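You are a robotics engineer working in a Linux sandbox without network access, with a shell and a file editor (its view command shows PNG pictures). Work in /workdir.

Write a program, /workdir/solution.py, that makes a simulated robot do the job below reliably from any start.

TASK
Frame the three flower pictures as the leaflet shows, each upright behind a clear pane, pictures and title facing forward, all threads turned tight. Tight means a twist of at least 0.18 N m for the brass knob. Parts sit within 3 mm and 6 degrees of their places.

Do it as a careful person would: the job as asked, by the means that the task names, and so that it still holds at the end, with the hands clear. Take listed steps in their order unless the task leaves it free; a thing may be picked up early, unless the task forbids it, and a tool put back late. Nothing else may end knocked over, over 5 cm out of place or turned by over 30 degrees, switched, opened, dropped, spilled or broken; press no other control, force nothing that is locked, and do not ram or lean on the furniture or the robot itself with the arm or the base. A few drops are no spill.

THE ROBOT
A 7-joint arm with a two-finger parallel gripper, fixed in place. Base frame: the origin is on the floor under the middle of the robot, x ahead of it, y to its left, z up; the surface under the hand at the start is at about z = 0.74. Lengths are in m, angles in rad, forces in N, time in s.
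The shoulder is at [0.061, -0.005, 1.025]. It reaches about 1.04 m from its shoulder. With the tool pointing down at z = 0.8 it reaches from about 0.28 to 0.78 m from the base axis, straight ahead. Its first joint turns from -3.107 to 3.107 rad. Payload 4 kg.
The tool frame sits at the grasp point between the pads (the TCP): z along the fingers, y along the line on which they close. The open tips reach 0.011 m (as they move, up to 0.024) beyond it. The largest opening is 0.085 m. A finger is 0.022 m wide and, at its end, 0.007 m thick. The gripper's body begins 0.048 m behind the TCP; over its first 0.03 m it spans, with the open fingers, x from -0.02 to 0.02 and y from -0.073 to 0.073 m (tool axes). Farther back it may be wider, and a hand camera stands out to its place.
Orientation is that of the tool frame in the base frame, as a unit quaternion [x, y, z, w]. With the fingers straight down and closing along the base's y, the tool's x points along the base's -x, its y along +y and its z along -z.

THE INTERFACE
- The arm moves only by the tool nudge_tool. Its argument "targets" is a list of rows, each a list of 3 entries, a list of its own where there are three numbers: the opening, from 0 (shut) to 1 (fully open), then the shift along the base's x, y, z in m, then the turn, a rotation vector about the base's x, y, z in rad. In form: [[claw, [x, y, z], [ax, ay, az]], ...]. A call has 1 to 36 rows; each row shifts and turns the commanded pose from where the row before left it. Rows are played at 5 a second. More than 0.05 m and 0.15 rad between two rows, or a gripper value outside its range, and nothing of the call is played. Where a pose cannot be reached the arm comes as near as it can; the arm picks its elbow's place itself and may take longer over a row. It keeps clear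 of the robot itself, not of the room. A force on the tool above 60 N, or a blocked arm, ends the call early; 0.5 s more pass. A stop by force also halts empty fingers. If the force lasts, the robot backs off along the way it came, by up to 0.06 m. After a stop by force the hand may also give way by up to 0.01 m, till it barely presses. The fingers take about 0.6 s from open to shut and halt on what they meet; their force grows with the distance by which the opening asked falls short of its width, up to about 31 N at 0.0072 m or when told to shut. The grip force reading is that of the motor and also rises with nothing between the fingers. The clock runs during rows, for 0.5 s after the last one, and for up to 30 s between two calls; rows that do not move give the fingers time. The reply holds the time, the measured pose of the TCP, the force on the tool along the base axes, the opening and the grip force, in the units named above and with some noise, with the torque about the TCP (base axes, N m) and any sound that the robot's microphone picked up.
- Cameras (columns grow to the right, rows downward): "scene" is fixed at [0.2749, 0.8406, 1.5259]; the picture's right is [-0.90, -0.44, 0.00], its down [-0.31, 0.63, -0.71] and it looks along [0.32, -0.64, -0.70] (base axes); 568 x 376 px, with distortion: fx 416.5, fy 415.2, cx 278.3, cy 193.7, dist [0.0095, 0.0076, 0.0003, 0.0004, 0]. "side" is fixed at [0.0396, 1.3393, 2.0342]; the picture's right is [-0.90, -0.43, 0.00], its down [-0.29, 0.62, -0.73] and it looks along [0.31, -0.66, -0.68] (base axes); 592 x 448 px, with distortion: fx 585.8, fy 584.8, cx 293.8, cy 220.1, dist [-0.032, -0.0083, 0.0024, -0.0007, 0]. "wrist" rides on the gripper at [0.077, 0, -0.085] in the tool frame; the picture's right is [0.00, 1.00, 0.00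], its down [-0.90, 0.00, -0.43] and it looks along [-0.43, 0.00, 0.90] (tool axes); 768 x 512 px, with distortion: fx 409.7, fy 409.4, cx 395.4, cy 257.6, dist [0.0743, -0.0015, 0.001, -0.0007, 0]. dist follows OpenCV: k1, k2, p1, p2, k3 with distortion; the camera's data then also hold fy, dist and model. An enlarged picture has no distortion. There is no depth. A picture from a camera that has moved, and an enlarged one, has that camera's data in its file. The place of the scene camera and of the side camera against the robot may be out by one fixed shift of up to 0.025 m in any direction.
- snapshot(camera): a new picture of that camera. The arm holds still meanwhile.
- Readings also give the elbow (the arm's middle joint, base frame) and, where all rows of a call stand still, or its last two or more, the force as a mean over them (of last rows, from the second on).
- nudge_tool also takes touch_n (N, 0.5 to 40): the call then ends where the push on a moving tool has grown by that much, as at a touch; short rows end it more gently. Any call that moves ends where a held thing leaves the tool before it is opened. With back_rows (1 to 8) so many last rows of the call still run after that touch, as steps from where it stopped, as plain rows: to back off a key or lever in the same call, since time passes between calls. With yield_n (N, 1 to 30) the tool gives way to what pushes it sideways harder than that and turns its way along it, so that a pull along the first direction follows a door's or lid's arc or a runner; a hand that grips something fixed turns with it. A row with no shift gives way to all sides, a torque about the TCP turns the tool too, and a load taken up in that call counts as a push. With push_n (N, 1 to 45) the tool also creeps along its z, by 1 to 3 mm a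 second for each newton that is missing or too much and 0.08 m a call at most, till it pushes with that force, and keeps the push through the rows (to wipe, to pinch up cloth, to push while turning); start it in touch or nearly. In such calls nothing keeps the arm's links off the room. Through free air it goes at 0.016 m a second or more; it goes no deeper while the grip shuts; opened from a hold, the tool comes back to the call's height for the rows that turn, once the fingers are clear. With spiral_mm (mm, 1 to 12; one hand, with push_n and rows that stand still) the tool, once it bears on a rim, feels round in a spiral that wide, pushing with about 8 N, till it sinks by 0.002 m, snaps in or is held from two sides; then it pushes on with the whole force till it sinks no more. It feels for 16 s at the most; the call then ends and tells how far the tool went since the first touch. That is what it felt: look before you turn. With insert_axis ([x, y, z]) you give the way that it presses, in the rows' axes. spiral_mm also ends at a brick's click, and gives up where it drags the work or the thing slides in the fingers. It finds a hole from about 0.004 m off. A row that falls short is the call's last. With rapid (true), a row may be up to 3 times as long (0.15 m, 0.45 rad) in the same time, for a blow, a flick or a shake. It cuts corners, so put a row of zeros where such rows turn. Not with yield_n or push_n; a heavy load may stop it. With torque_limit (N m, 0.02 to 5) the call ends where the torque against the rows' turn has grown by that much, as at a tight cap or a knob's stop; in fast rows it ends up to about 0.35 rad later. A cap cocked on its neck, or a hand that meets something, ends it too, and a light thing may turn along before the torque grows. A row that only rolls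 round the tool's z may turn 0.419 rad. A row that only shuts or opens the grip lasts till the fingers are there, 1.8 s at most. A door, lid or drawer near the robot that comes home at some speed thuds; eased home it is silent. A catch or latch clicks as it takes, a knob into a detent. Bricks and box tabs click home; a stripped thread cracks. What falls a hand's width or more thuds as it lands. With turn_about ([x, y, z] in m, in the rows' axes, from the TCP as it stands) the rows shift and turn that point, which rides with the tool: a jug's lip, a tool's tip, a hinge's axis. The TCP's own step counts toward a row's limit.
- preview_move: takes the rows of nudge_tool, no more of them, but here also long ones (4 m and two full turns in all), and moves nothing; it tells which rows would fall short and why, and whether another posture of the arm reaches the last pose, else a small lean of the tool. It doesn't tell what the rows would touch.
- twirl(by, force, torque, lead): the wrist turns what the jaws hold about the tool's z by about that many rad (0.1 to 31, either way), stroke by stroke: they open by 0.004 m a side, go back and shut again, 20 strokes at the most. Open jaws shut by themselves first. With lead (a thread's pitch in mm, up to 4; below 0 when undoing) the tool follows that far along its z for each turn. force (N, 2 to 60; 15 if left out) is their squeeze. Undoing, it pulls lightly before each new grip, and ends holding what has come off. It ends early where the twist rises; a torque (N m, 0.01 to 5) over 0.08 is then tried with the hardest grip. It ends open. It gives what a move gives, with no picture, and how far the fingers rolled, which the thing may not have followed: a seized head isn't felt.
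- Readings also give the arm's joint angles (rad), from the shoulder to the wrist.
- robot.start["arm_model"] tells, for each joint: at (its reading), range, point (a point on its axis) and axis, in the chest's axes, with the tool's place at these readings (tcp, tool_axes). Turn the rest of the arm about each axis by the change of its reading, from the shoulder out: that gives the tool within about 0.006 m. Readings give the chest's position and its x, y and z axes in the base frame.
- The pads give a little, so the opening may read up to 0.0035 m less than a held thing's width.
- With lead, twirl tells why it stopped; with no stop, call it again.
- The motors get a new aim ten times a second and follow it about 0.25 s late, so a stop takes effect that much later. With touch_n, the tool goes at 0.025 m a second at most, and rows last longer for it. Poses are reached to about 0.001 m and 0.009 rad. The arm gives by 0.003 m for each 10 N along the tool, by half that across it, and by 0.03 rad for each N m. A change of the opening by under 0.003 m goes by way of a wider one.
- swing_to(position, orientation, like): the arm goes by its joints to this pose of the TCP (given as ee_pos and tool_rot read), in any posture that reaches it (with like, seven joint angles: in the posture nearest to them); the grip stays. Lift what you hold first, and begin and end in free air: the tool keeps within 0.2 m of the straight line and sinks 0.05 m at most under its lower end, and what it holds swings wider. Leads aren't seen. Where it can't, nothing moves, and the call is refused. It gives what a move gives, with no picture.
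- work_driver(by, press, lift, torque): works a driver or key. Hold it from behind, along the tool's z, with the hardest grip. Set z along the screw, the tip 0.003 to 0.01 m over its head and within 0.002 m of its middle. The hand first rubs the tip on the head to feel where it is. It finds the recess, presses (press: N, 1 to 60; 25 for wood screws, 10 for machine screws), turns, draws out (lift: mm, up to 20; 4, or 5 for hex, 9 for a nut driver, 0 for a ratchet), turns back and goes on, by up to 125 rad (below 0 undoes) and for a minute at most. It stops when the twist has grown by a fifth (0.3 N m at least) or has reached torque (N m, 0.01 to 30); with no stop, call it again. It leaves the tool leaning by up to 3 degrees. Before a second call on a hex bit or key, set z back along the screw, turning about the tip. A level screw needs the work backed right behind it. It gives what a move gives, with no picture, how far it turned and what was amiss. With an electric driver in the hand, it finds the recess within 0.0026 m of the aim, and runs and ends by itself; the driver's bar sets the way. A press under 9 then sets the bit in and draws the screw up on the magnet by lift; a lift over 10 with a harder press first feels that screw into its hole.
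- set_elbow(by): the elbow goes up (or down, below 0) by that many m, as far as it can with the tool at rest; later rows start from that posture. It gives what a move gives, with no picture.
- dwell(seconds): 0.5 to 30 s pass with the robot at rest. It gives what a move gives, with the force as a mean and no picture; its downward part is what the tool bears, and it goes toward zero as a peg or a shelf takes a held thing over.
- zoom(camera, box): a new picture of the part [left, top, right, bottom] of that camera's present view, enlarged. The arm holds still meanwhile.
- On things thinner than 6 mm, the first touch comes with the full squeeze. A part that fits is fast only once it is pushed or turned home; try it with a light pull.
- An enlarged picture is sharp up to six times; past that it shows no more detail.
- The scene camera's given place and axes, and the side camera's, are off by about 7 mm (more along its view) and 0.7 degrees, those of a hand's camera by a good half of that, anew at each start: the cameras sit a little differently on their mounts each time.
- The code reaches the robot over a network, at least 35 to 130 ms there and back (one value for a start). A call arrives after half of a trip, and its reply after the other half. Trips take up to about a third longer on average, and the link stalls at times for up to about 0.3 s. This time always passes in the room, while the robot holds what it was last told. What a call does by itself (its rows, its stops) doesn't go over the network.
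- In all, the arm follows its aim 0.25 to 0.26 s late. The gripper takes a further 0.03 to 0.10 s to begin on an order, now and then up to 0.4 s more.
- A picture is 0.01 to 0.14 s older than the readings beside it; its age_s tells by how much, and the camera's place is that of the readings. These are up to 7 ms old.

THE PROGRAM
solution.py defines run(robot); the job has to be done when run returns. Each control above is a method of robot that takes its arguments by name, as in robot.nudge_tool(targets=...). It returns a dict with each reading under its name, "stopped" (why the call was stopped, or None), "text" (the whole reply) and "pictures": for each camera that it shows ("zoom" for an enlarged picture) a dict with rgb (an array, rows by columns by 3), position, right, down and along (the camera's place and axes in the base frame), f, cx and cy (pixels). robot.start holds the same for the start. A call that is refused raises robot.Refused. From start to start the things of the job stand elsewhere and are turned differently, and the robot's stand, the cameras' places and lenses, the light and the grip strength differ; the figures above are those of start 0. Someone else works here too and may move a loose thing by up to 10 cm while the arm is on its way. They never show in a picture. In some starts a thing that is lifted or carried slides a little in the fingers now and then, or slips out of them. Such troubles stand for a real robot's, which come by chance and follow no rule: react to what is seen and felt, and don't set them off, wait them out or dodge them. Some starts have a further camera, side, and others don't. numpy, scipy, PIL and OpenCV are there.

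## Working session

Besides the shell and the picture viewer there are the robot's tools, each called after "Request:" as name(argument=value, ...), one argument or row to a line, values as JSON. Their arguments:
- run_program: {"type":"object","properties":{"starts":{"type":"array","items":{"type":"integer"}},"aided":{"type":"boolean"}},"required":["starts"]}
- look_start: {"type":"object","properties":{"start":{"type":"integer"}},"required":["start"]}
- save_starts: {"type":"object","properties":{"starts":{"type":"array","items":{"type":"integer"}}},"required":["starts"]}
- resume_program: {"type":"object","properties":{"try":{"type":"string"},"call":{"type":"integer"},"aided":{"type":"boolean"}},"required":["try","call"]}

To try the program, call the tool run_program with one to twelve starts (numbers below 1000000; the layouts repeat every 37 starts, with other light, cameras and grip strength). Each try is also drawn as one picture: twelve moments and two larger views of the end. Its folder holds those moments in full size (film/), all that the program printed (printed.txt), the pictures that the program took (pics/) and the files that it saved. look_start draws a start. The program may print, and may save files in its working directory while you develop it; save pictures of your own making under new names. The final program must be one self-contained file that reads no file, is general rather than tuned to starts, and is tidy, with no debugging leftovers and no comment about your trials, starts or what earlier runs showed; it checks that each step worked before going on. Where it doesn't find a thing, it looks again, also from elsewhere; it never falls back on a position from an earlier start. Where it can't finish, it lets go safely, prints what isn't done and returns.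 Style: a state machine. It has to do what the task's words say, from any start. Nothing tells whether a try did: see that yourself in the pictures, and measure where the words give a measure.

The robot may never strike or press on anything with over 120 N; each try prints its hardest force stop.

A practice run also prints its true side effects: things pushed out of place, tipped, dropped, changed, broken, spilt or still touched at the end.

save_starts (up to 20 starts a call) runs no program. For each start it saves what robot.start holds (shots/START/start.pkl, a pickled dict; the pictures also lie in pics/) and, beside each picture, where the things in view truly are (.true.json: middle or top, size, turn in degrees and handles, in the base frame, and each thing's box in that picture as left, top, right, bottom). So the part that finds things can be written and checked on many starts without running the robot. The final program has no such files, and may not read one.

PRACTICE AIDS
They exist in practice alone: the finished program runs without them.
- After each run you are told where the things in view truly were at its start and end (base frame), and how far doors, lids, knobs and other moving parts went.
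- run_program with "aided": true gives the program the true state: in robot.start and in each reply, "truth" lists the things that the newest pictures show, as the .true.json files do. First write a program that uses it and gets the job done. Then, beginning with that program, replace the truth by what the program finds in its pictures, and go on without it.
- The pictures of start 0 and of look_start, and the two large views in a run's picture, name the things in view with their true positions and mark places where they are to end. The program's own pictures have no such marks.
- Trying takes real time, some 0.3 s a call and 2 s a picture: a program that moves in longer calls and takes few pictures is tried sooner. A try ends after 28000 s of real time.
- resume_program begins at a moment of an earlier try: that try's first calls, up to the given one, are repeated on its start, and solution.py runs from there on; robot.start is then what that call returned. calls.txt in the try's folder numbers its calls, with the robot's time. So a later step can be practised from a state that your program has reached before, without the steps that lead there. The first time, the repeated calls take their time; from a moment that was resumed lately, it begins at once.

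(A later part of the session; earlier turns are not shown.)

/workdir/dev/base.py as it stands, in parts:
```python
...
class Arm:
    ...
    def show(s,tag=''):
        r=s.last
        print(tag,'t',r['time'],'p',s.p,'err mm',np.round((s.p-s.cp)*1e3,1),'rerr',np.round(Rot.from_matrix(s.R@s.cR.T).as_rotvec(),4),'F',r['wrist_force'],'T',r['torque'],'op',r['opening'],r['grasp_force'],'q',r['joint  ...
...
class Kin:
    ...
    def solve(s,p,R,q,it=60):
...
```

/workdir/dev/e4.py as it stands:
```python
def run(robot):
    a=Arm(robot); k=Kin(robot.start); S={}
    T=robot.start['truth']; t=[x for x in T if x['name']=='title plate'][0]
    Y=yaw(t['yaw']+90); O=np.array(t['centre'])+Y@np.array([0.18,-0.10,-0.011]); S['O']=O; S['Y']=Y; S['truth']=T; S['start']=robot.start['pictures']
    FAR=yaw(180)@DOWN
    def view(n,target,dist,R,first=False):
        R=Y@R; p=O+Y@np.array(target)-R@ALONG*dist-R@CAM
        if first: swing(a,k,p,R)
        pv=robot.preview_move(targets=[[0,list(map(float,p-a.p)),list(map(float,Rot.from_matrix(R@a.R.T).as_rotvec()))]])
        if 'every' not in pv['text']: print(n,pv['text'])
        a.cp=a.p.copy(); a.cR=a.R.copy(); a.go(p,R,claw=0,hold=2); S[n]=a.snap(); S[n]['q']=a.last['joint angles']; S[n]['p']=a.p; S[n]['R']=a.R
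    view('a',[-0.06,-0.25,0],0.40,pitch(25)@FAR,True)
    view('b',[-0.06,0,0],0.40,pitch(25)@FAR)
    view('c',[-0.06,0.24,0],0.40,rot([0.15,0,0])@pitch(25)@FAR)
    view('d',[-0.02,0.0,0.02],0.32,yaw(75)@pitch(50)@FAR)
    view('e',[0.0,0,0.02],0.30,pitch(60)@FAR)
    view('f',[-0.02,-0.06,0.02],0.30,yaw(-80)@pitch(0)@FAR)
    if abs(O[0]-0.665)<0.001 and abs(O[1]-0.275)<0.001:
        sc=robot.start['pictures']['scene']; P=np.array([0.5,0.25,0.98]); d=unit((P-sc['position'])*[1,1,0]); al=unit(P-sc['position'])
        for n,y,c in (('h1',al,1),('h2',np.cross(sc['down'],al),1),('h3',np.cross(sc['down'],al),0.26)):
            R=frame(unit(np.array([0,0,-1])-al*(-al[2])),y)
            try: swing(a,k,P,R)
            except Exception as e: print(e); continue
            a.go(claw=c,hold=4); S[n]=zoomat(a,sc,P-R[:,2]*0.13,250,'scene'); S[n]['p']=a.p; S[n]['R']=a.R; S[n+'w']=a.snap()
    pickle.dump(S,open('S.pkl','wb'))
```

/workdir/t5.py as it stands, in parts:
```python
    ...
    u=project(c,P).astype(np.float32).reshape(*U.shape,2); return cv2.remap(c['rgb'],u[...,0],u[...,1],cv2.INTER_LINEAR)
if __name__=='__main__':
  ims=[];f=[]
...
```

View /workdir/pics/m.png

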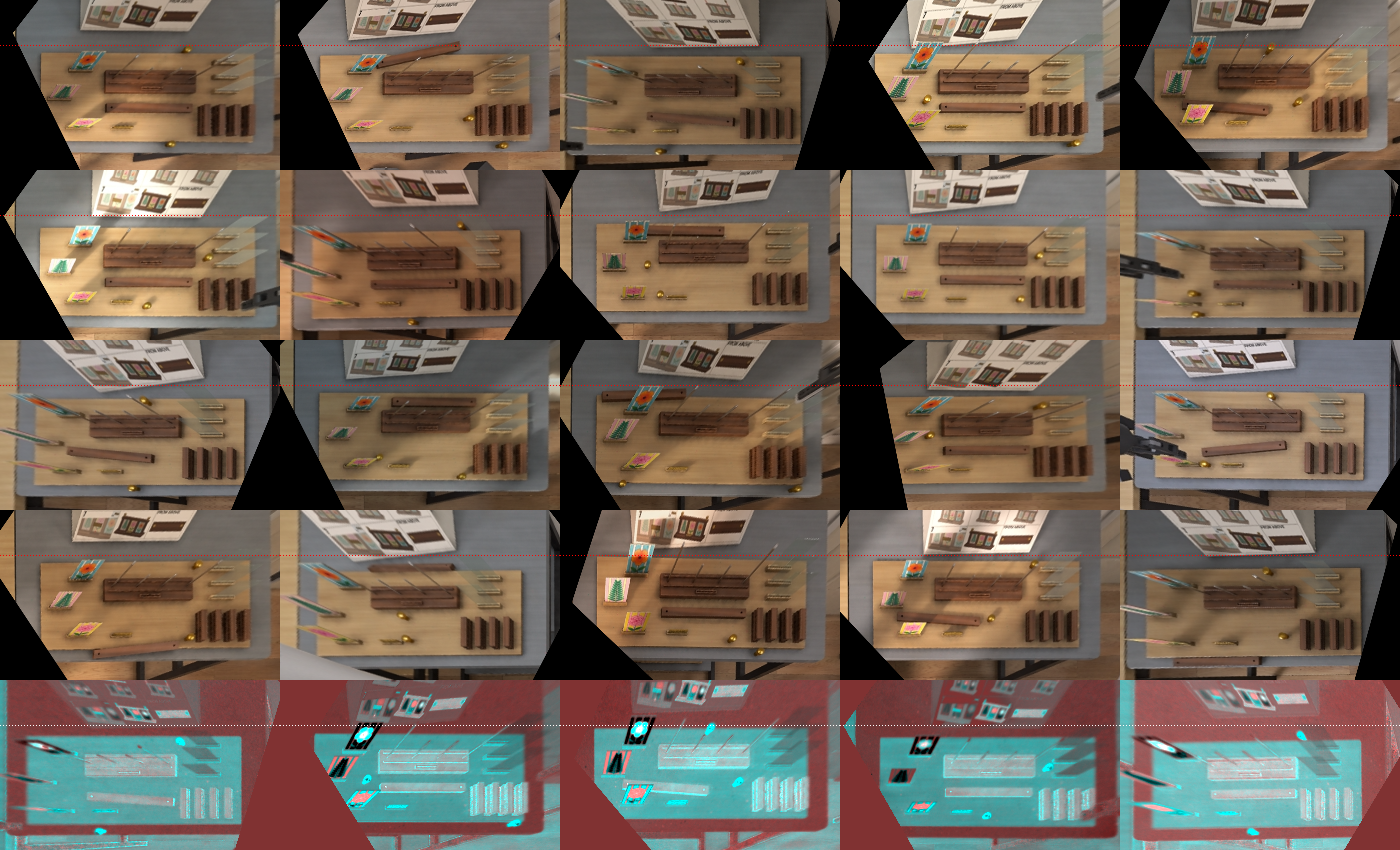

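```bash
mkdir -p /workdir/src && cd /workdir && cat > src/a_geometry.py <<'EOF'
"""Builds the standing frame: posts, pictures, panes, top rail, knobs and title plate.

Poses are 4 x 4 matrices in the base frame unless said otherwise. The fixture's frame has its
origin on the framing board under the middle of the row of rods, x to the back, y to the left and
z up. A part's frame has these same axes when the part sits in its place.
"""
import itertools
from dataclasses import dataclass, field

import cv2
import numpy as np
from scipy.spatial.transform import Rotation

X, Y, Z = np.eye(3)


# ---------------------------------------------------------------------------------- poses

def unit(v):
    return v / np.maximum(np.linalg.norm(v, axis=-1, keepdims=True), 1e-12)


def pose(position=(0, 0, 0), rotation=None):
    matrix = np.eye(4)
    matrix[:3, 3] = position
    if rotation is not None:
        matrix[:3, :3] = rotation
    return matrix


def rotation_of(vector):
    return cv2.Rodrigues(np.asarray(vector, float))[0]


def turn(axis, degrees):
    return pose(rotation=rotation_of(np.radians(degrees) * axis))


def twist(six):
    return pose(six[:3], rotation_of(six[3:]))


def inverse(a):
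    return pose(-a[:3, :3].T @ a[:3, 3], a[:3, :3].T)


def apply(a, points):
    return points @ a[:3, :3].T + a[:3, 3]


def shifted(a, by):
    return pose(a[:3, 3] + by, a[:3, :3])


def turn_between(a, b):
    return Rotation.from_matrix(b[:3, :3] @ a[:3, :3].T).as_rotvec()


def distance(a, b):
    return float(np.linalg.norm(b[:3, 3] - a[:3, 3]))


def angle(a, b):
    return float(np.linalg.norm(turn_between(a, b)))


# ---------------------------------------------------------------------------------- boxes

@dataclass
class Boxes:
    """Oriented boxes: middles (n, 3), axes in columns (n, 3, 3) and half sizes (n, 3)."""
    middle: np.ndarray
    axes: np.ndarray
    half: np.ndarray

    @staticmethod
    def spanning(*spans):
        """From (x0, x1, y0, y1, z0, z1) for each box."""
        s = np.array(spans, float).reshape(-1, 3, 2)
        return Boxes(s.mean(2), np.tile(np.eye(3), (len(s), 1, 1)), np.abs(s[..., 1] - s[..., 0]) / 2)

    @staticmethod
    def of_size(size):
        return Boxes(np.zeros((1, 3)), np.eye(3)[None], np.array([size]) / 2)

    def __add__(self, other):
        return Boxes(np.vstack([self.middle, other.middle]), np.vstack([self.axes, other.axes]),
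                     np.vstack([self.half, other.half]))

    def at(self, a):
        return Boxes(apply(a, self.middle), a[:3, :3] @ self.axes, self.half)

    def grown(self, by):
        return Boxes(self.middle, self.axes, np.maximum(self.half + by, 1e-4))

    def corners(self):
        signs = np.array(list(itertools.product((-1, 1), repeat=3)))
        return self.middle[:, None] + np.einsum("nij,nkj->nki", self.axes, signs * self.half[:, None])

    def hide(self, eye, points):
        """Which points lie behind or inside a box, seen from the eye."""
        hidden = np.zeros(len(points), bool)
        for middle, axes, half in zip(self.middle, self.axes, self.half):
            start, ray = (eye - middle) @ axes, (points - eye) @ axes + 1e-12
            near, far = (-half - start) / ray, (half - start) / ray
            enter, leave = np.minimum(near, far).max(1), np.maximum(near, far).min(1)
            hidden |= (enter < leave) & (enter < 1) & (enter > 0)
        return hidden

    def gap(self, other):
        """The least gap between two sets of boxes, by separating axes; below 0 where they overlap."""
        offset = other.middle[None] - self.middle[:, None]
        loose = np.linalg.norm(offset, axis=2) - np.linalg.norm(self.half, axis=1)[:, None] \
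            - np.linalg.norm(other.half, axis=1)[None]
        i, j = np.nonzero(loose < 0.05)
        if len(i) == 0:
            return 0.05
        a, b = self.axes[i].transpose(0, 2, 1), other.axes[j].transpose(0, 2, 1)
        axes = np.concatenate([a, b, unit(np.cross(a[:, :, None], b[:, None] + 1e-7).reshape(-1, 9, 3))], 1)
        apart = np.abs(axes @ offset[i, j][..., None]) - np.abs(axes @ self.axes[i]) @ self.half[i][..., None] \
            - np.abs(axes @ other.axes[j]) @ other.half[j][..., None]
        return min(0.05, float(apart.max(1).min()))


NO_BOXES = Boxes.spanning()


# ---------------------------------------------------------------------------------- outlines
# An outline has one row for each point: place (3), tangent (3) and the radius by which a round
# surface stands off that place, to the left or the right as seen.

def line(a, b, step=0.004, radius=0.0):
    a, b = np.array(a, float), np.array(b, float)
    count = max(2, round(np.linalg.norm(b - a) / step))
    points = a + (np.arange(count)[:, None] + 0.5) / count * (b - a)
    return np.c_[points, np.tile(unit(b - a), (count, 1)), np.full(count, radius)]


def circle(middle, radius, count=16):
    t = np.arange(count) * 2 * np.pi / count
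    return np.c_[middle + radius * np.c_[np.cos(t), np.sin(t), 0 * t], -np.sin(t), np.cos(t), 0 * t, 0 * t]


def rectangle(x0, x1, y0, y1, z, step=0.004):
    corners = [(x0, y0, z), (x1, y0, z), (x1, y1, z), (x0, y1, z)]
    return np.vstack([line(corners[i - 1], corners[i], step) for i in range(4)])


def cuboid(size, step=0.004):
    x, y, z = np.array(size) / 2
    return np.vstack([rectangle(-x, x, -y, y, s * z, step) for s in (-1, 1)]
                     + [line((s * x, t * y, -z), (s * x, t * y, z), step) for s in (-1, 1) for t in (-1, 1)])


def cylinder(x, y, z0, z1, radius, step=0.004):
    return np.vstack([line((x, y, z0), (x, y, z1), step, s * radius) for s in (-1, 1)])


EOF
cat > src/c_vision.py <<'EOF'
# ---------------------------------------------------------------------------------- pictures

class View:
    """A picture with its camera. Views of one camera share the array with its mounting error."""

    def __init__(self, picture, mount, blocked=NO_BOXES):
        self.rgb = np.asarray(picture["rgb"])
        self.log = cv2.GaussianBlur(np.log(self.rgb.astype(np.float32) + 12), (0, 0), 0.7)
        self.given = pose(picture["position"], np.column_stack([picture[k] for k in ("right", "down", "along")]))
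        self.focal = np.array([picture["f"], picture.get("fy", picture["f"])])
        self.centre = np.array([picture["cx"], picture["cy"]])
        self.dist = picture.get("dist", np.zeros(5))
        self.size = np.array(self.rgb.shape[1::-1])
        self.mount = mount
        self.blocked = blocked

    @property
    def pose(self):
        return self.given @ twist(self.mount)

    @property
    def eye(self):
        return self.pose[:3, 3]

    def pixels(self, local):
        """Where points given in the camera's frame show."""
        x, y = np.clip(local[:, :2] / np.maximum(local[:, 2:], 1e-3), -2, 2).T
        k1, k2, p1, p2, k3 = self.dist
        r = x * x + y * y
        scale = 1 + r * (k1 + r * (k2 + r * k3))
        return self.centre + self.focal * np.c_[x * scale + 2 * p1 * x * y + p2 * (r + 2 * x * x),
                                                y * scale + 2 * p2 * x * y + p1 * (r + 2 * y * y)]

    def project(self, points):
        return self.pixels(apply(inverse(self.pose), points))

    def inside(self, pixels, border=4):
        return np.all((pixels > border) & (pixels < self.size - 1 - border), axis=1)

    def sees(self, points, boxes=NO_BOXES):
        seen = self.inside(self.project(points)) & ((points - self.eye) @ self.pose[:3, 2] > 0.02)
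        seen[seen] = ~(self.blocked + boxes).hide(self.eye, points[seen])
        return seen

    def cover(self, boxes):
        """The mask of the pixels that the boxes cover."""
        mask = np.zeros(self.rgb.shape[:2], np.uint8)
        for corners in boxes.corners():
            local = apply(inverse(self.pose), corners)
            if local[:, 2].min() > 0.005:
                cv2.fillConvexPoly(mask, cv2.convexHull(np.round(self.pixels(local)).astype(np.int32)), 1)
        return mask > 0

    def sample(self, image, pixels):
        grid = pixels.astype(np.float32)
        return cv2.remap(image, grid[..., 0], grid[..., 1], cv2.INTER_LINEAR, borderMode=cv2.BORDER_REPLICATE)

    def edges_near(self, pixels, normals, reach):
        """For each pixel, how far along its normal the best edge lies, and how strong it is."""
        steps = np.arange(-np.ceil(reach) - 1, np.ceil(reach) + 1.1, 0.5)
        across = pixels[:, None] + steps[:, None] * normals[:, None]
        along = (normals[:, ::-1] * (1, -1))[:, None]
        profile = sum(self.sample(self.log, across + k * along) for k in range(-2, 3)) / 5
        slope = profile[:, 2:] - profile[:, :-2]
        grey = slope.mean(2, keepdims=True)
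        strength = np.linalg.norm(grey + 2 * (slope - grey), axis=2)
        before, here, after = strength[:, :-2], strength[:, 1:-1], strength[:, 2:]
        merit = ((here > before) & (here >= after)) * here * np.exp(-(steps[2:-2] / reach) ** 2)
        best = (np.arange(len(pixels)), merit.argmax(1))
        before, here, after = before[best], here[best], after[best]
        offset = steps[2:-2][best[1]] + 0.25 * (before - after) / np.minimum(before - 2 * here + after, -1e-6)
        return offset, here * (merit[best] > 0)


def visible_outline(view, outline, where, boxes):
    """The outline's points that the view shows, with their normals in the picture and their size of a pixel."""
    points, tangents = apply(where, outline[:, :3]), outline[:, 3:6] @ where[:3, :3].T
    side = np.cross(tangents, unit(points - view.eye))
    points = points + outline[:, 6:] * unit(side)
    seen = view.sees(points, boxes) & (np.linalg.norm(side, axis=1) > 0.12)
    points, tangents = points[seen], tangents[seen]
    pixels = view.project(points)
    normals = unit(view.project(points + 1e-4 * tangents) - pixels)[:, ::-1] * (1, -1)
    return points, pixels, normals, (points - view.eye) @ view.pose[:3, 2] / view.focal[0]


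def fit_outline(shape, start, views, spread, reaches, others=NO_BOXES, frame=None, mount_spread=0.0):
    """Moves a shape till its outline lies on the edges in the views.

    spread: how far it may be from start, as three shifts and three turns in frame (its own if
    left out). reaches: how far edges are looked for, in m, round by round. With mount_spread the
    mounting error of the views' camera is fitted too. Gives the pose and the share of the visible
    outline that lies on an edge.
    """
    frame = start if frame is None else frame
    mount = views[0].mount
    scale = np.r_[spread, np.broadcast_to(mount_spread, 6)]
    state, first_mount, share = np.zeros(12), mount.copy(), 0.0

    def placed():
        return frame @ twist(state[:6] * scale[:6]) @ inverse(frame) @ start

    for reach in reaches:
        where = placed()
        boxes = others + shape.solid.grown(-0.0004).at(where)
        rows, misses, limits, found = [], [], [], []
        for view in views:
            points, pixels, normals, size = visible_outline(view, shape.outline, where, boxes)
            if len(points) < 4:
                continue
            offset, strength = view.edges_near(pixels, normals, max(2.0, reach / np.median(size)))
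            slope = np.column_stack([np.sum((view.project(points + 1e-5 * axis) - pixels) * normals, 1)
                                     for axis in (X, Y, Z)]) * size[:, None] / 1e-5
            row = []
            for origin, sign in ((frame, 1), (view.pose, -1)):
                row += [sign * slope @ origin[:3, :3], sign * np.cross(points - origin[:3, 3], slope) @ origin[:3, :3]]
            rows.append(np.hstack(row) * scale)
            misses.append(offset * size)
            limits.append(np.maximum(size, 0.0005))
            found.append(strength > 0.035)
        if not rows:
            return where, 0.0
        rows, misses, limits, found = np.vstack(rows), np.hstack(misses), np.hstack(limits), np.hstack(found)
        step = np.zeros(12)
        for softness in np.geomspace(reach, reach / 4, 6):
            left = misses - rows @ step
            weight = found / (1 + (left / np.maximum(softness, 0.4 * limits)) ** 2) ** 2 / (2 * limits) ** 2
            step = np.linalg.solve(rows.T @ (rows * weight[:, None]) + np.eye(12), rows.T @ (weight * misses) - state)
        state += step
        mount[:] = first_mount + state[6:] * scale[6:]
        share = float(np.mean(found & (np.abs(misses - rows @ step) < 1.2 * limits)))
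    return placed(), share


EOF
cat > t6.py <<'EOF'
import sys,pickle; sys.path.insert(0,'dev')
exec(open('src/a_geometry.py').read()); exec(open('src/c_vision.py').read())
from scipy.optimize import least_squares
np.set_printoptions(precision=2,suppress=True,linewidth=200)
def hand(w):
    e=np.sqrt(0.05715**2-(w/2-0.005)**2)-0.0321; h=w/2; b=[]
    for s in (-1,1): b+=[(-.011,.011,s*h,s*(h+.0075),e-.038,e),(-.009,.009,s*h,s*(h+.0155),e-.04,e-.005),(-.02,.02,s*(h+.001),s*(h+.034),e-.07,e-.036)]
    return Boxes.spanning(*b,(-.02,.02,-.065,.065,-.1,-.04))
@dataclass
class Shape: outline:object; solid:object
D=dict(footu0=-.0495,footu1=.0335,footv=.169,footz=.0195,rib0=.0153,rib1=.0195,ribv=.16,ribz=.025,slot0=-.044,slot1=-.032,slotv=.04,slotz=.026,rodr=.003,rodv=.144,pinv=.048,
 b0=-.2297,b1=.1097,bv=.4097,bz=-.0003,stu=.008,stv=.045,stz=.014,plu=.008,plv=.04,plz=.008,tip=.158,tipr=.002,pin=.08)
def parts(d):
    g=type('o',(),d)
    o=dict(foot=rectangle(g.footu0,g.footu1,-g.footv,g.footv,g.footz),
     ribs=np.vstack([rectangle(s*g.rib0,s*g.rib1,-g.ribv,g.ribv,g.ribz) for s in(-1,1)]),
     slot=rectangle(g.slot0,g.slot1,-g.slotv,g.slotv,g.slotz),
     rods=np.vstack([cylinder(0,s*g.rodv,.03,.15,g.rodr) for s in(-1,1)]+[cylinder(0,s*g.pinv,.03,.07,g.rodr) for s in(-1,1)]),
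     tips=np.vstack([circle(np.array([0,s*g.rodv,g.tip]),g.tipr,8) for s in(-1,1)]+[circle(np.array([0,s*g.pinv,g.pin]),g.tipr,8) for s in(-1,1)]),
     board=rectangle(g.b0,g.b1,-g.bv,g.bv,g.bz,.01),
     stands=np.vstack([rectangle(u-g.stu,u+g.stu,v-g.stv,v+g.stv,g.stz) for u,v in((-.18,.27),(-.07,.34),(.04,.26),(-.04,-.29),(.015,-.29),(.07,-.29))]),
     plate=rectangle(-.18-g.plu,-.18+g.plu,.1-g.plv,.1+g.plv,g.plz))
    return o
solid=Boxes.spanning((-.049,.033,-.169,.169,0,.019),*[(u-.0015,u+.0015,v-.04,v+.04,0,.112) for u,v in((-.18,.27),(-.07,.34),(.04,.26))])
def load(s):
    S=pickle.load(open(f'dev/C{s}.pkl','rb')); m=np.zeros(6)
    return pose(S['O'],S['Y']),[View(S[k],m,hand(0).grown(.004).at(pose(S[k]['p'],S[k]['R']))) for k in 'abcdef']
def draw(v,sh,F,sc=1,others=NO_BOXES):
    im=cv2.resize(v.rgb,None,fx=sc,fy=sc,interpolation=cv2.INTER_CUBIC)
    for u in visible_outline(v,sh.outline,F,others+sh.solid.grown(-.0004).at(F))[1]: cv2.circle(im,tuple(np.round(((u+.5)*sc-.5)*16).astype(int)),12,(0,255,0),-1,cv2.LINE_AA,4)
    return im
if __name__=='__main__':
  data=[]
  o=parts(D); coarse=Shape(np.vstack([o['foot'],o['board'],o['rods']]),solid)
  for s in (1,3,5,16):
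    T,V=load(s); F,q=fit_outline(coarse,T,V,[.003]*3+[.001,.001,.005],[.012,.008,.006,.004,.003,.002,.0015,.001,.001],mount_spread=[.004]*3+[.005]*3)
    print(s,q,(inverse(T)@F)[:3,3]*1e3,turn_between(T,F)*1e3,V[0].mount*1e3); data.append((T,F,V))
  pickle.dump([(T,F,V[0].mount) for T,F,V in data],open('dev/fit1.pkl','wb'))
  T,F,V=data[1]; al=Shape(np.vstack(list(o.values())),solid)
  cv2.imwrite('pics/m.png',np.vstack([draw(V[1],al,F,3)[300:900,600:2300],draw(V[4],al,F,3)[200:1000,600:2300]])[...,::-1])
EOF
python3 t6.py
```

```text
1 0.9209968186638389 [-0.39 -0.7  -1.59] [ 0.11 -0.29  0.33] [-0.65 -1.88  3.77 -0.86  2.05  2.55]
3 0.9797057331303907 [ 0.43  0.89 -0.55] [ 0.18 -0.32 -0.51] [ 0.88 -1.41 -3.07  2.07 -2.49  9.58]
5 0.9527791441219872 [ 1.28  1.05 -0.15] [-0.22  0.1  -0.67] [-2.84 -4.94  2.54 -0.5  -2.29  1.98]
16 0.8654970760233918 [ 0.52  1.2  -0.41] [-0.44 -0.07  0.4 ] [ 1.71  1.27  2.45  1.13 -0.64 -5.3 ]
```

View /workdir/pics/m.png

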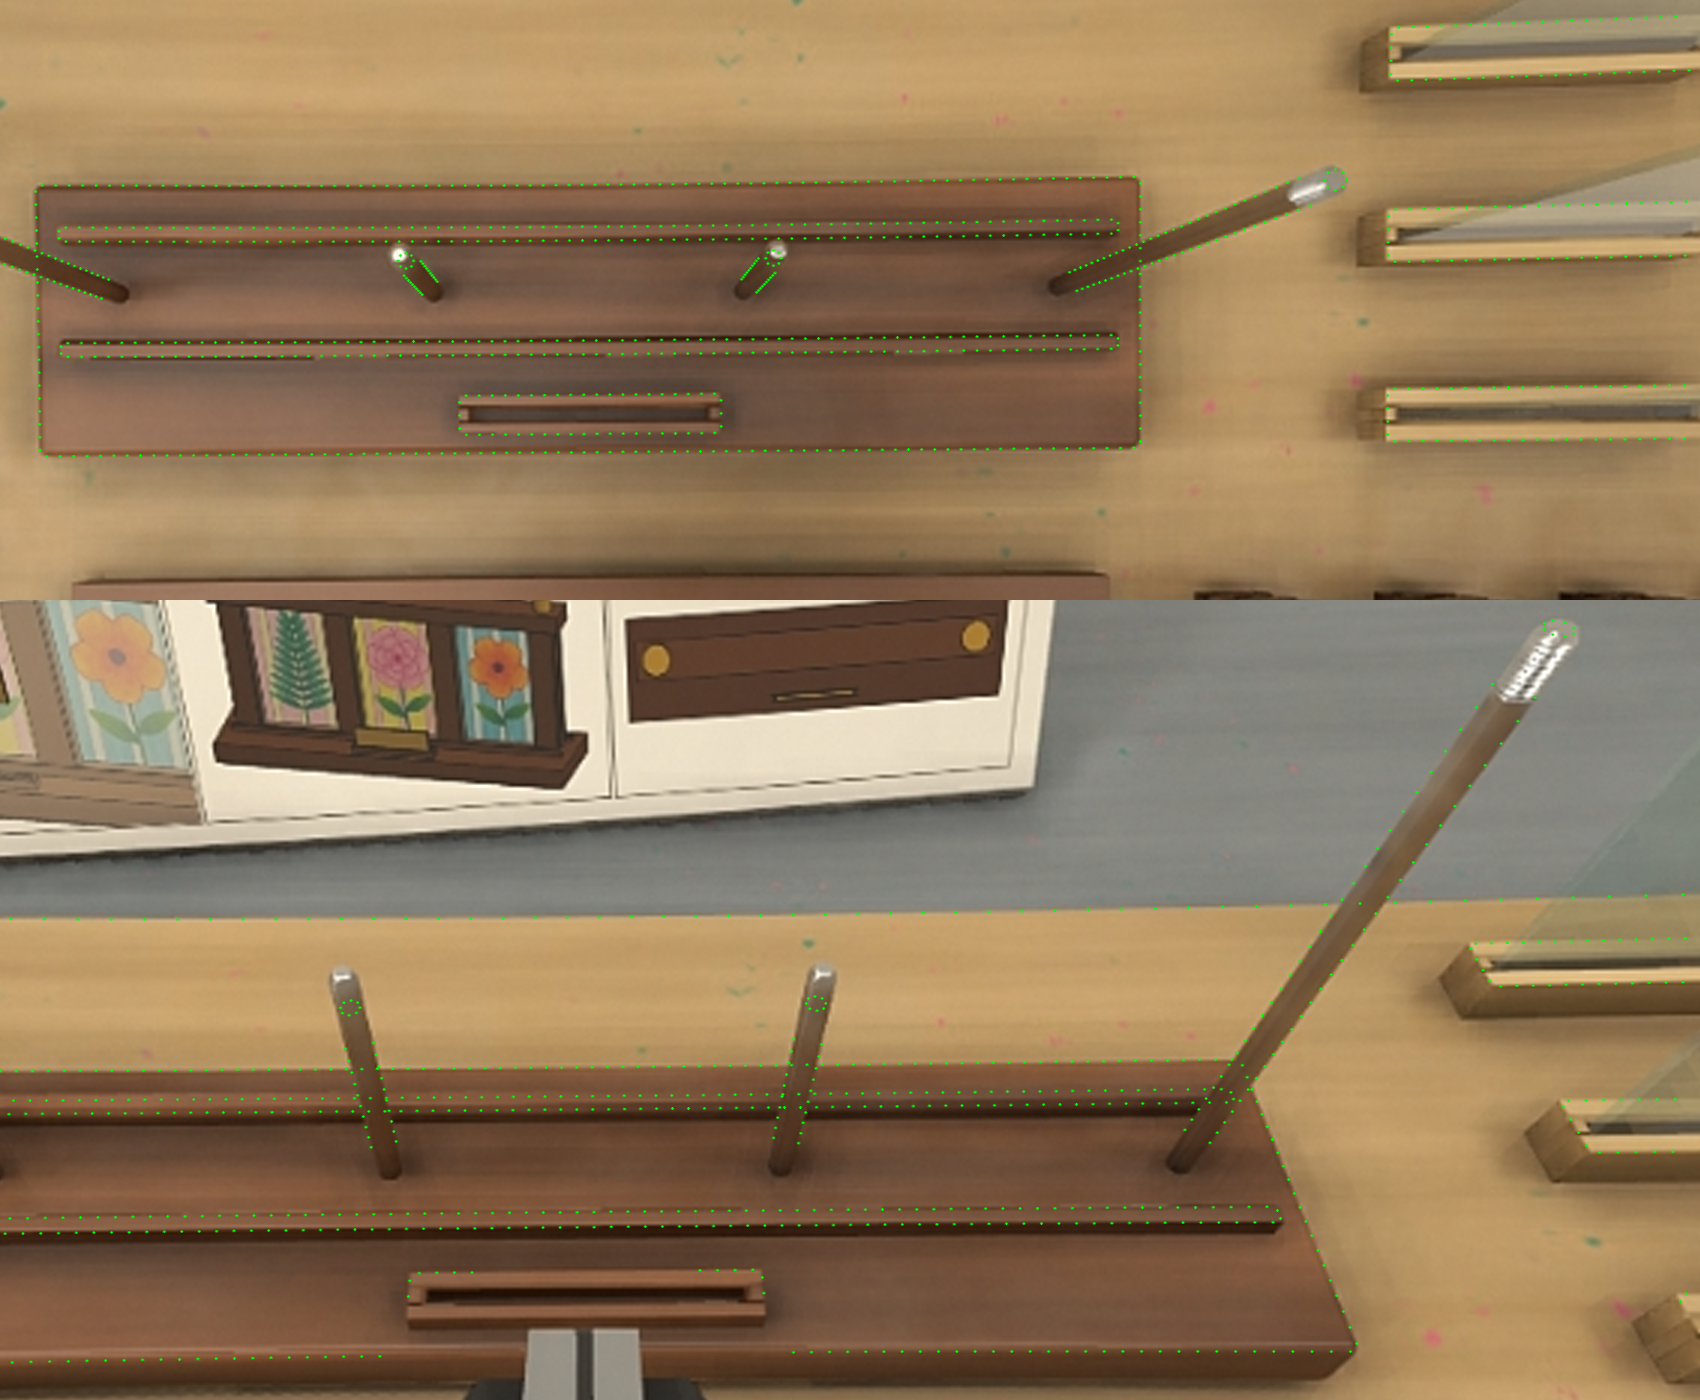

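```bash
cd /workdir && ls -la . src dev && cat src/a_geometry.py
```

```text
.:
total 68
drwxr-xr-x  8 agent agent 4096 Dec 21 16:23 .
drwxr-xr-x 22 root  root  4096 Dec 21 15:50 ..
drwxr-xr-x  2 agent agent 4096 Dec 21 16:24 dev
drwxr-xr-x  2 agent agent 4096 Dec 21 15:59 pics
drwxr-xr-x 10 agent agent 4096 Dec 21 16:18 runs
drwxr-xr-x 22 agent agent 4096 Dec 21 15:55 shots
-rw-r--r--  1 agent agent 6838 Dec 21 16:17 solution.py
drwxr-xr-x  2 agent agent 4096 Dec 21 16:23 src
drwxr-xr-x  3 agent agent 4096 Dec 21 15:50 start0
-rw-r--r--  1 agent agent  530 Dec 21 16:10 t1.py
-rw-r--r--  1 agent agent 1186 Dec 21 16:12 t2.py
-rw-r--r--  1 agent agent 1472 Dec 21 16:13 t3.py
-rw-r--r--  1 agent agent 2779 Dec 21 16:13 t4.py
-rw-r--r--  1 agent agent 1142 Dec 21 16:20 t5.py
-rw-r--r--  1 agent agent 2956 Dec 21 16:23 t6.py

dev:
total 87092
drwxr-xr-x 2 agent agent     4096 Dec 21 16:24 .
drwxr-xr-x 8 agent agent     4096 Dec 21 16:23 ..
-rw-r--r-- 1 agent agent  9701980 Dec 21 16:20 C1.pkl
-rw-r--r-- 1 agent agent  9701980 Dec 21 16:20 C16.pkl
-rw-r--r-- 1 agent agent 15171169 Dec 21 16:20 C3.pkl
-rw-r--r-- 1 agent agent  9701980 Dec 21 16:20 C5.pkl
-rw-r--r-- 1 agent agent 15340973 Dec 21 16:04 S4.pkl
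-rw-r--r-- 1 agent agent 29501771 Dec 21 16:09 S5.pkl
-rw-r--r-- 1 agent agent     5139 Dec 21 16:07 base.py
-rw-r--r-- 1 agent agent      859 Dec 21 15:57 e1.py
-rw-r--r-- 1 agent agent     1285 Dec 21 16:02 e2.py
-rw-r--r-- 1 agent agent     1408 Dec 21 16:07 e3.py
-rw-r--r-- 1 agent agent     1699 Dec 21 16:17 e4.py
-rw-r--r-- 1 agent agent     1722 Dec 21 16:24 fit1.pkl
-rw-r--r-- 1 agent agent     5487 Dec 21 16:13 geo.py
-rw-r--r-- 1 agent agent      184 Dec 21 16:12 m0.npy
-rw-r--r-- 1 agent agent      557 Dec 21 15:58 mont.py

src:
total 24
drwxr-xr-x 2 agent agent 4096 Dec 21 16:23 .
drwxr-xr-x 8 agent agent 4096 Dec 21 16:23 ..
-rw-r--r-- 1 agent agent 5568 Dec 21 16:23 a_geometry.py
-rw-r--r-- 1 agent agent 6797 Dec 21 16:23 c_vision.py
"""Builds the standing frame: posts, pictures, panes, top rail, knobs and title plate.

Poses are 4 x 4 matrices in the base frame unless said otherwise. The fixture's frame has its
origin on the framing board under the middle of the row of rods, x to the back, y to the left and
z up. A part's frame has these same axes when the part sits in its place.
"""
import itertools
from dataclasses import dataclass, field

import cv2
import numpy as np
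from scipy.spatial.transform import Rotation

X, Y, Z = np.eye(3)


# ---------------------------------------------------------------------------------- poses

def unit(v):
    return v / np.maximum(np.linalg.norm(v, axis=-1, keepdims=True), 1e-12)


def pose(position=(0, 0, 0), rotation=None):
    matrix = np.eye(4)
    matrix[:3, 3] = position
    if rotation is not None:
        matrix[:3, :3] = rotation
    return matrix


def rotation_of(vector):
    return cv2.Rodrigues(np.asarray(vector, float))[0]


def turn(axis, degrees):
    return pose(rotation=rotation_of(np.radians(degrees) * axis))


def twist(six):
    return pose(six[:3], rotation_of(six[3:]))


def inverse(a):
    return pose(-a[:3, :3].T @ a[:3, 3], a[:3, :3].T)


def apply(a, points):
    return points @ a[:3, :3].T + a[:3, 3]


def shifted(a, by):
    return pose(a[:3, 3] + by, a[:3, :3])


def turn_between(a, b):
    return Rotation.from_matrix(b[:3, :3] @ a[:3, :3].T).as_rotvec()


def distance(a, b):
    return float(np.linalg.norm(b[:3, 3] - a[:3, 3]))


def angle(a, b):
    return float(np.linalg.norm(turn_between(a, b)))


# ---------------------------------------------------------------------------------- boxes

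@dataclass
class Boxes:
    """Oriented boxes: middles (n, 3), axes in columns (n, 3, 3) and half sizes (n, 3)."""
    middle: np.ndarray
    axes: np.ndarray
    half: np.ndarray

    @staticmethod
    def spanning(*spans):
        """From (x0, x1, y0, y1, z0, z1) for each box."""
        s = np.array(spans, float).reshape(-1, 3, 2)
        return Boxes(s.mean(2), np.tile(np.eye(3), (len(s), 1, 1)), np.abs(s[..., 1] - s[..., 0]) / 2)

    @staticmethod
    def of_size(size):
        return Boxes(np.zeros((1, 3)), np.eye(3)[None], np.array([size]) / 2)

    def __add__(self, other):
        return Boxes(np.vstack([self.middle, other.middle]), np.vstack([self.axes, other.axes]),
                     np.vstack([self.half, other.half]))

    def at(self, a):
        return Boxes(apply(a, self.middle), a[:3, :3] @ self.axes, self.half)

    def grown(self, by):
        return Boxes(self.middle, self.axes, np.maximum(self.half + by, 1e-4))

    def corners(self):
        signs = np.array(list(itertools.product((-1, 1), repeat=3)))
        return self.middle[:, None] + np.einsum("nij,nkj->nki", self.axes, signs * self.half[:, None])

    def hide(self, eye, points):
        """Which points lie behind or inside a box, seen from the eye."""
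        hidden = np.zeros(len(points), bool)
        for middle, axes, half in zip(self.middle, self.axes, self.half):
            start, ray = (eye - middle) @ axes, (points - eye) @ axes + 1e-12
            near, far = (-half - start) / ray, (half - start) / ray
            enter, leave = np.minimum(near, far).max(1), np.maximum(near, far).min(1)
            hidden |= (enter < leave) & (enter < 1) & (enter > 0)
        return hidden

    def gap(self, other):
        """The least gap between two sets of boxes, by separating axes; below 0 where they overlap."""
        offset = other.middle[None] - self.middle[:, None]
        loose = np.linalg.norm(offset, axis=2) - np.linalg.norm(self.half, axis=1)[:, None] \
            - np.linalg.norm(other.half, axis=1)[None]
        i, j = np.nonzero(loose < 0.05)
        if len(i) == 0:
            return 0.05
        a, b = self.axes[i].transpose(0, 2, 1), other.axes[j].transpose(0, 2, 1)
        axes = np.concatenate([a, b, unit(np.cross(a[:, :, None], b[:, None] + 1e-7).reshape(-1, 9, 3))], 1)
        apart = np.abs(axes @ offset[i, j][..., None]) - np.abs(axes @ self.axes[i]) @ self.half[i][..., None] \
            - np.abs(axes @ other.axes[j]) @ other.half[j][..., None]
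        return min(0.05, float(apart.max(1).min()))


NO_BOXES = Boxes.spanning()


# ---------------------------------------------------------------------------------- outlines
# An outline has one row for each point: place (3), tangent (3) and the radius by which a round
# surface stands off that place, to the left or the right as seen.

def line(a, b, step=0.004, radius=0.0):
    a, b = np.array(a, float), np.array(b, float)
    count = max(2, round(np.linalg.norm(b - a) / step))
    points = a + (np.arange(count)[:, None] + 0.5) / count * (b - a)
    return np.c_[points, np.tile(unit(b - a), (count, 1)), np.full(count, radius)]


def circle(middle, radius, count=16):
    t = np.arange(count) * 2 * np.pi / count
    return np.c_[middle + radius * np.c_[np.cos(t), np.sin(t), 0 * t], -np.sin(t), np.cos(t), 0 * t, 0 * t]


def rectangle(x0, x1, y0, y1, z, step=0.004):
    corners = [(x0, y0, z), (x1, y0, z), (x1, y1, z), (x0, y1, z)]
    return np.vstack([line(corners[i - 1], corners[i], step) for i in range(4)])


def cuboid(size, step=0.004):
    x, y, z = np.array(size) / 2
    return np.vstack([rectangle(-x, x, -y, y, s * z, step) for s in (-1, 1)]
                     + [line((s * x, t * y, -z), (s * x, t * y, z), step) for s in (-1, 1) for t in (-1, 1)])


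def cylinder(x, y, z0, z1, radius, step=0.004):
    return np.vstack([line((x, y, z0), (x, y, z1), step, s * radius) for s in (-1, 1)])
```

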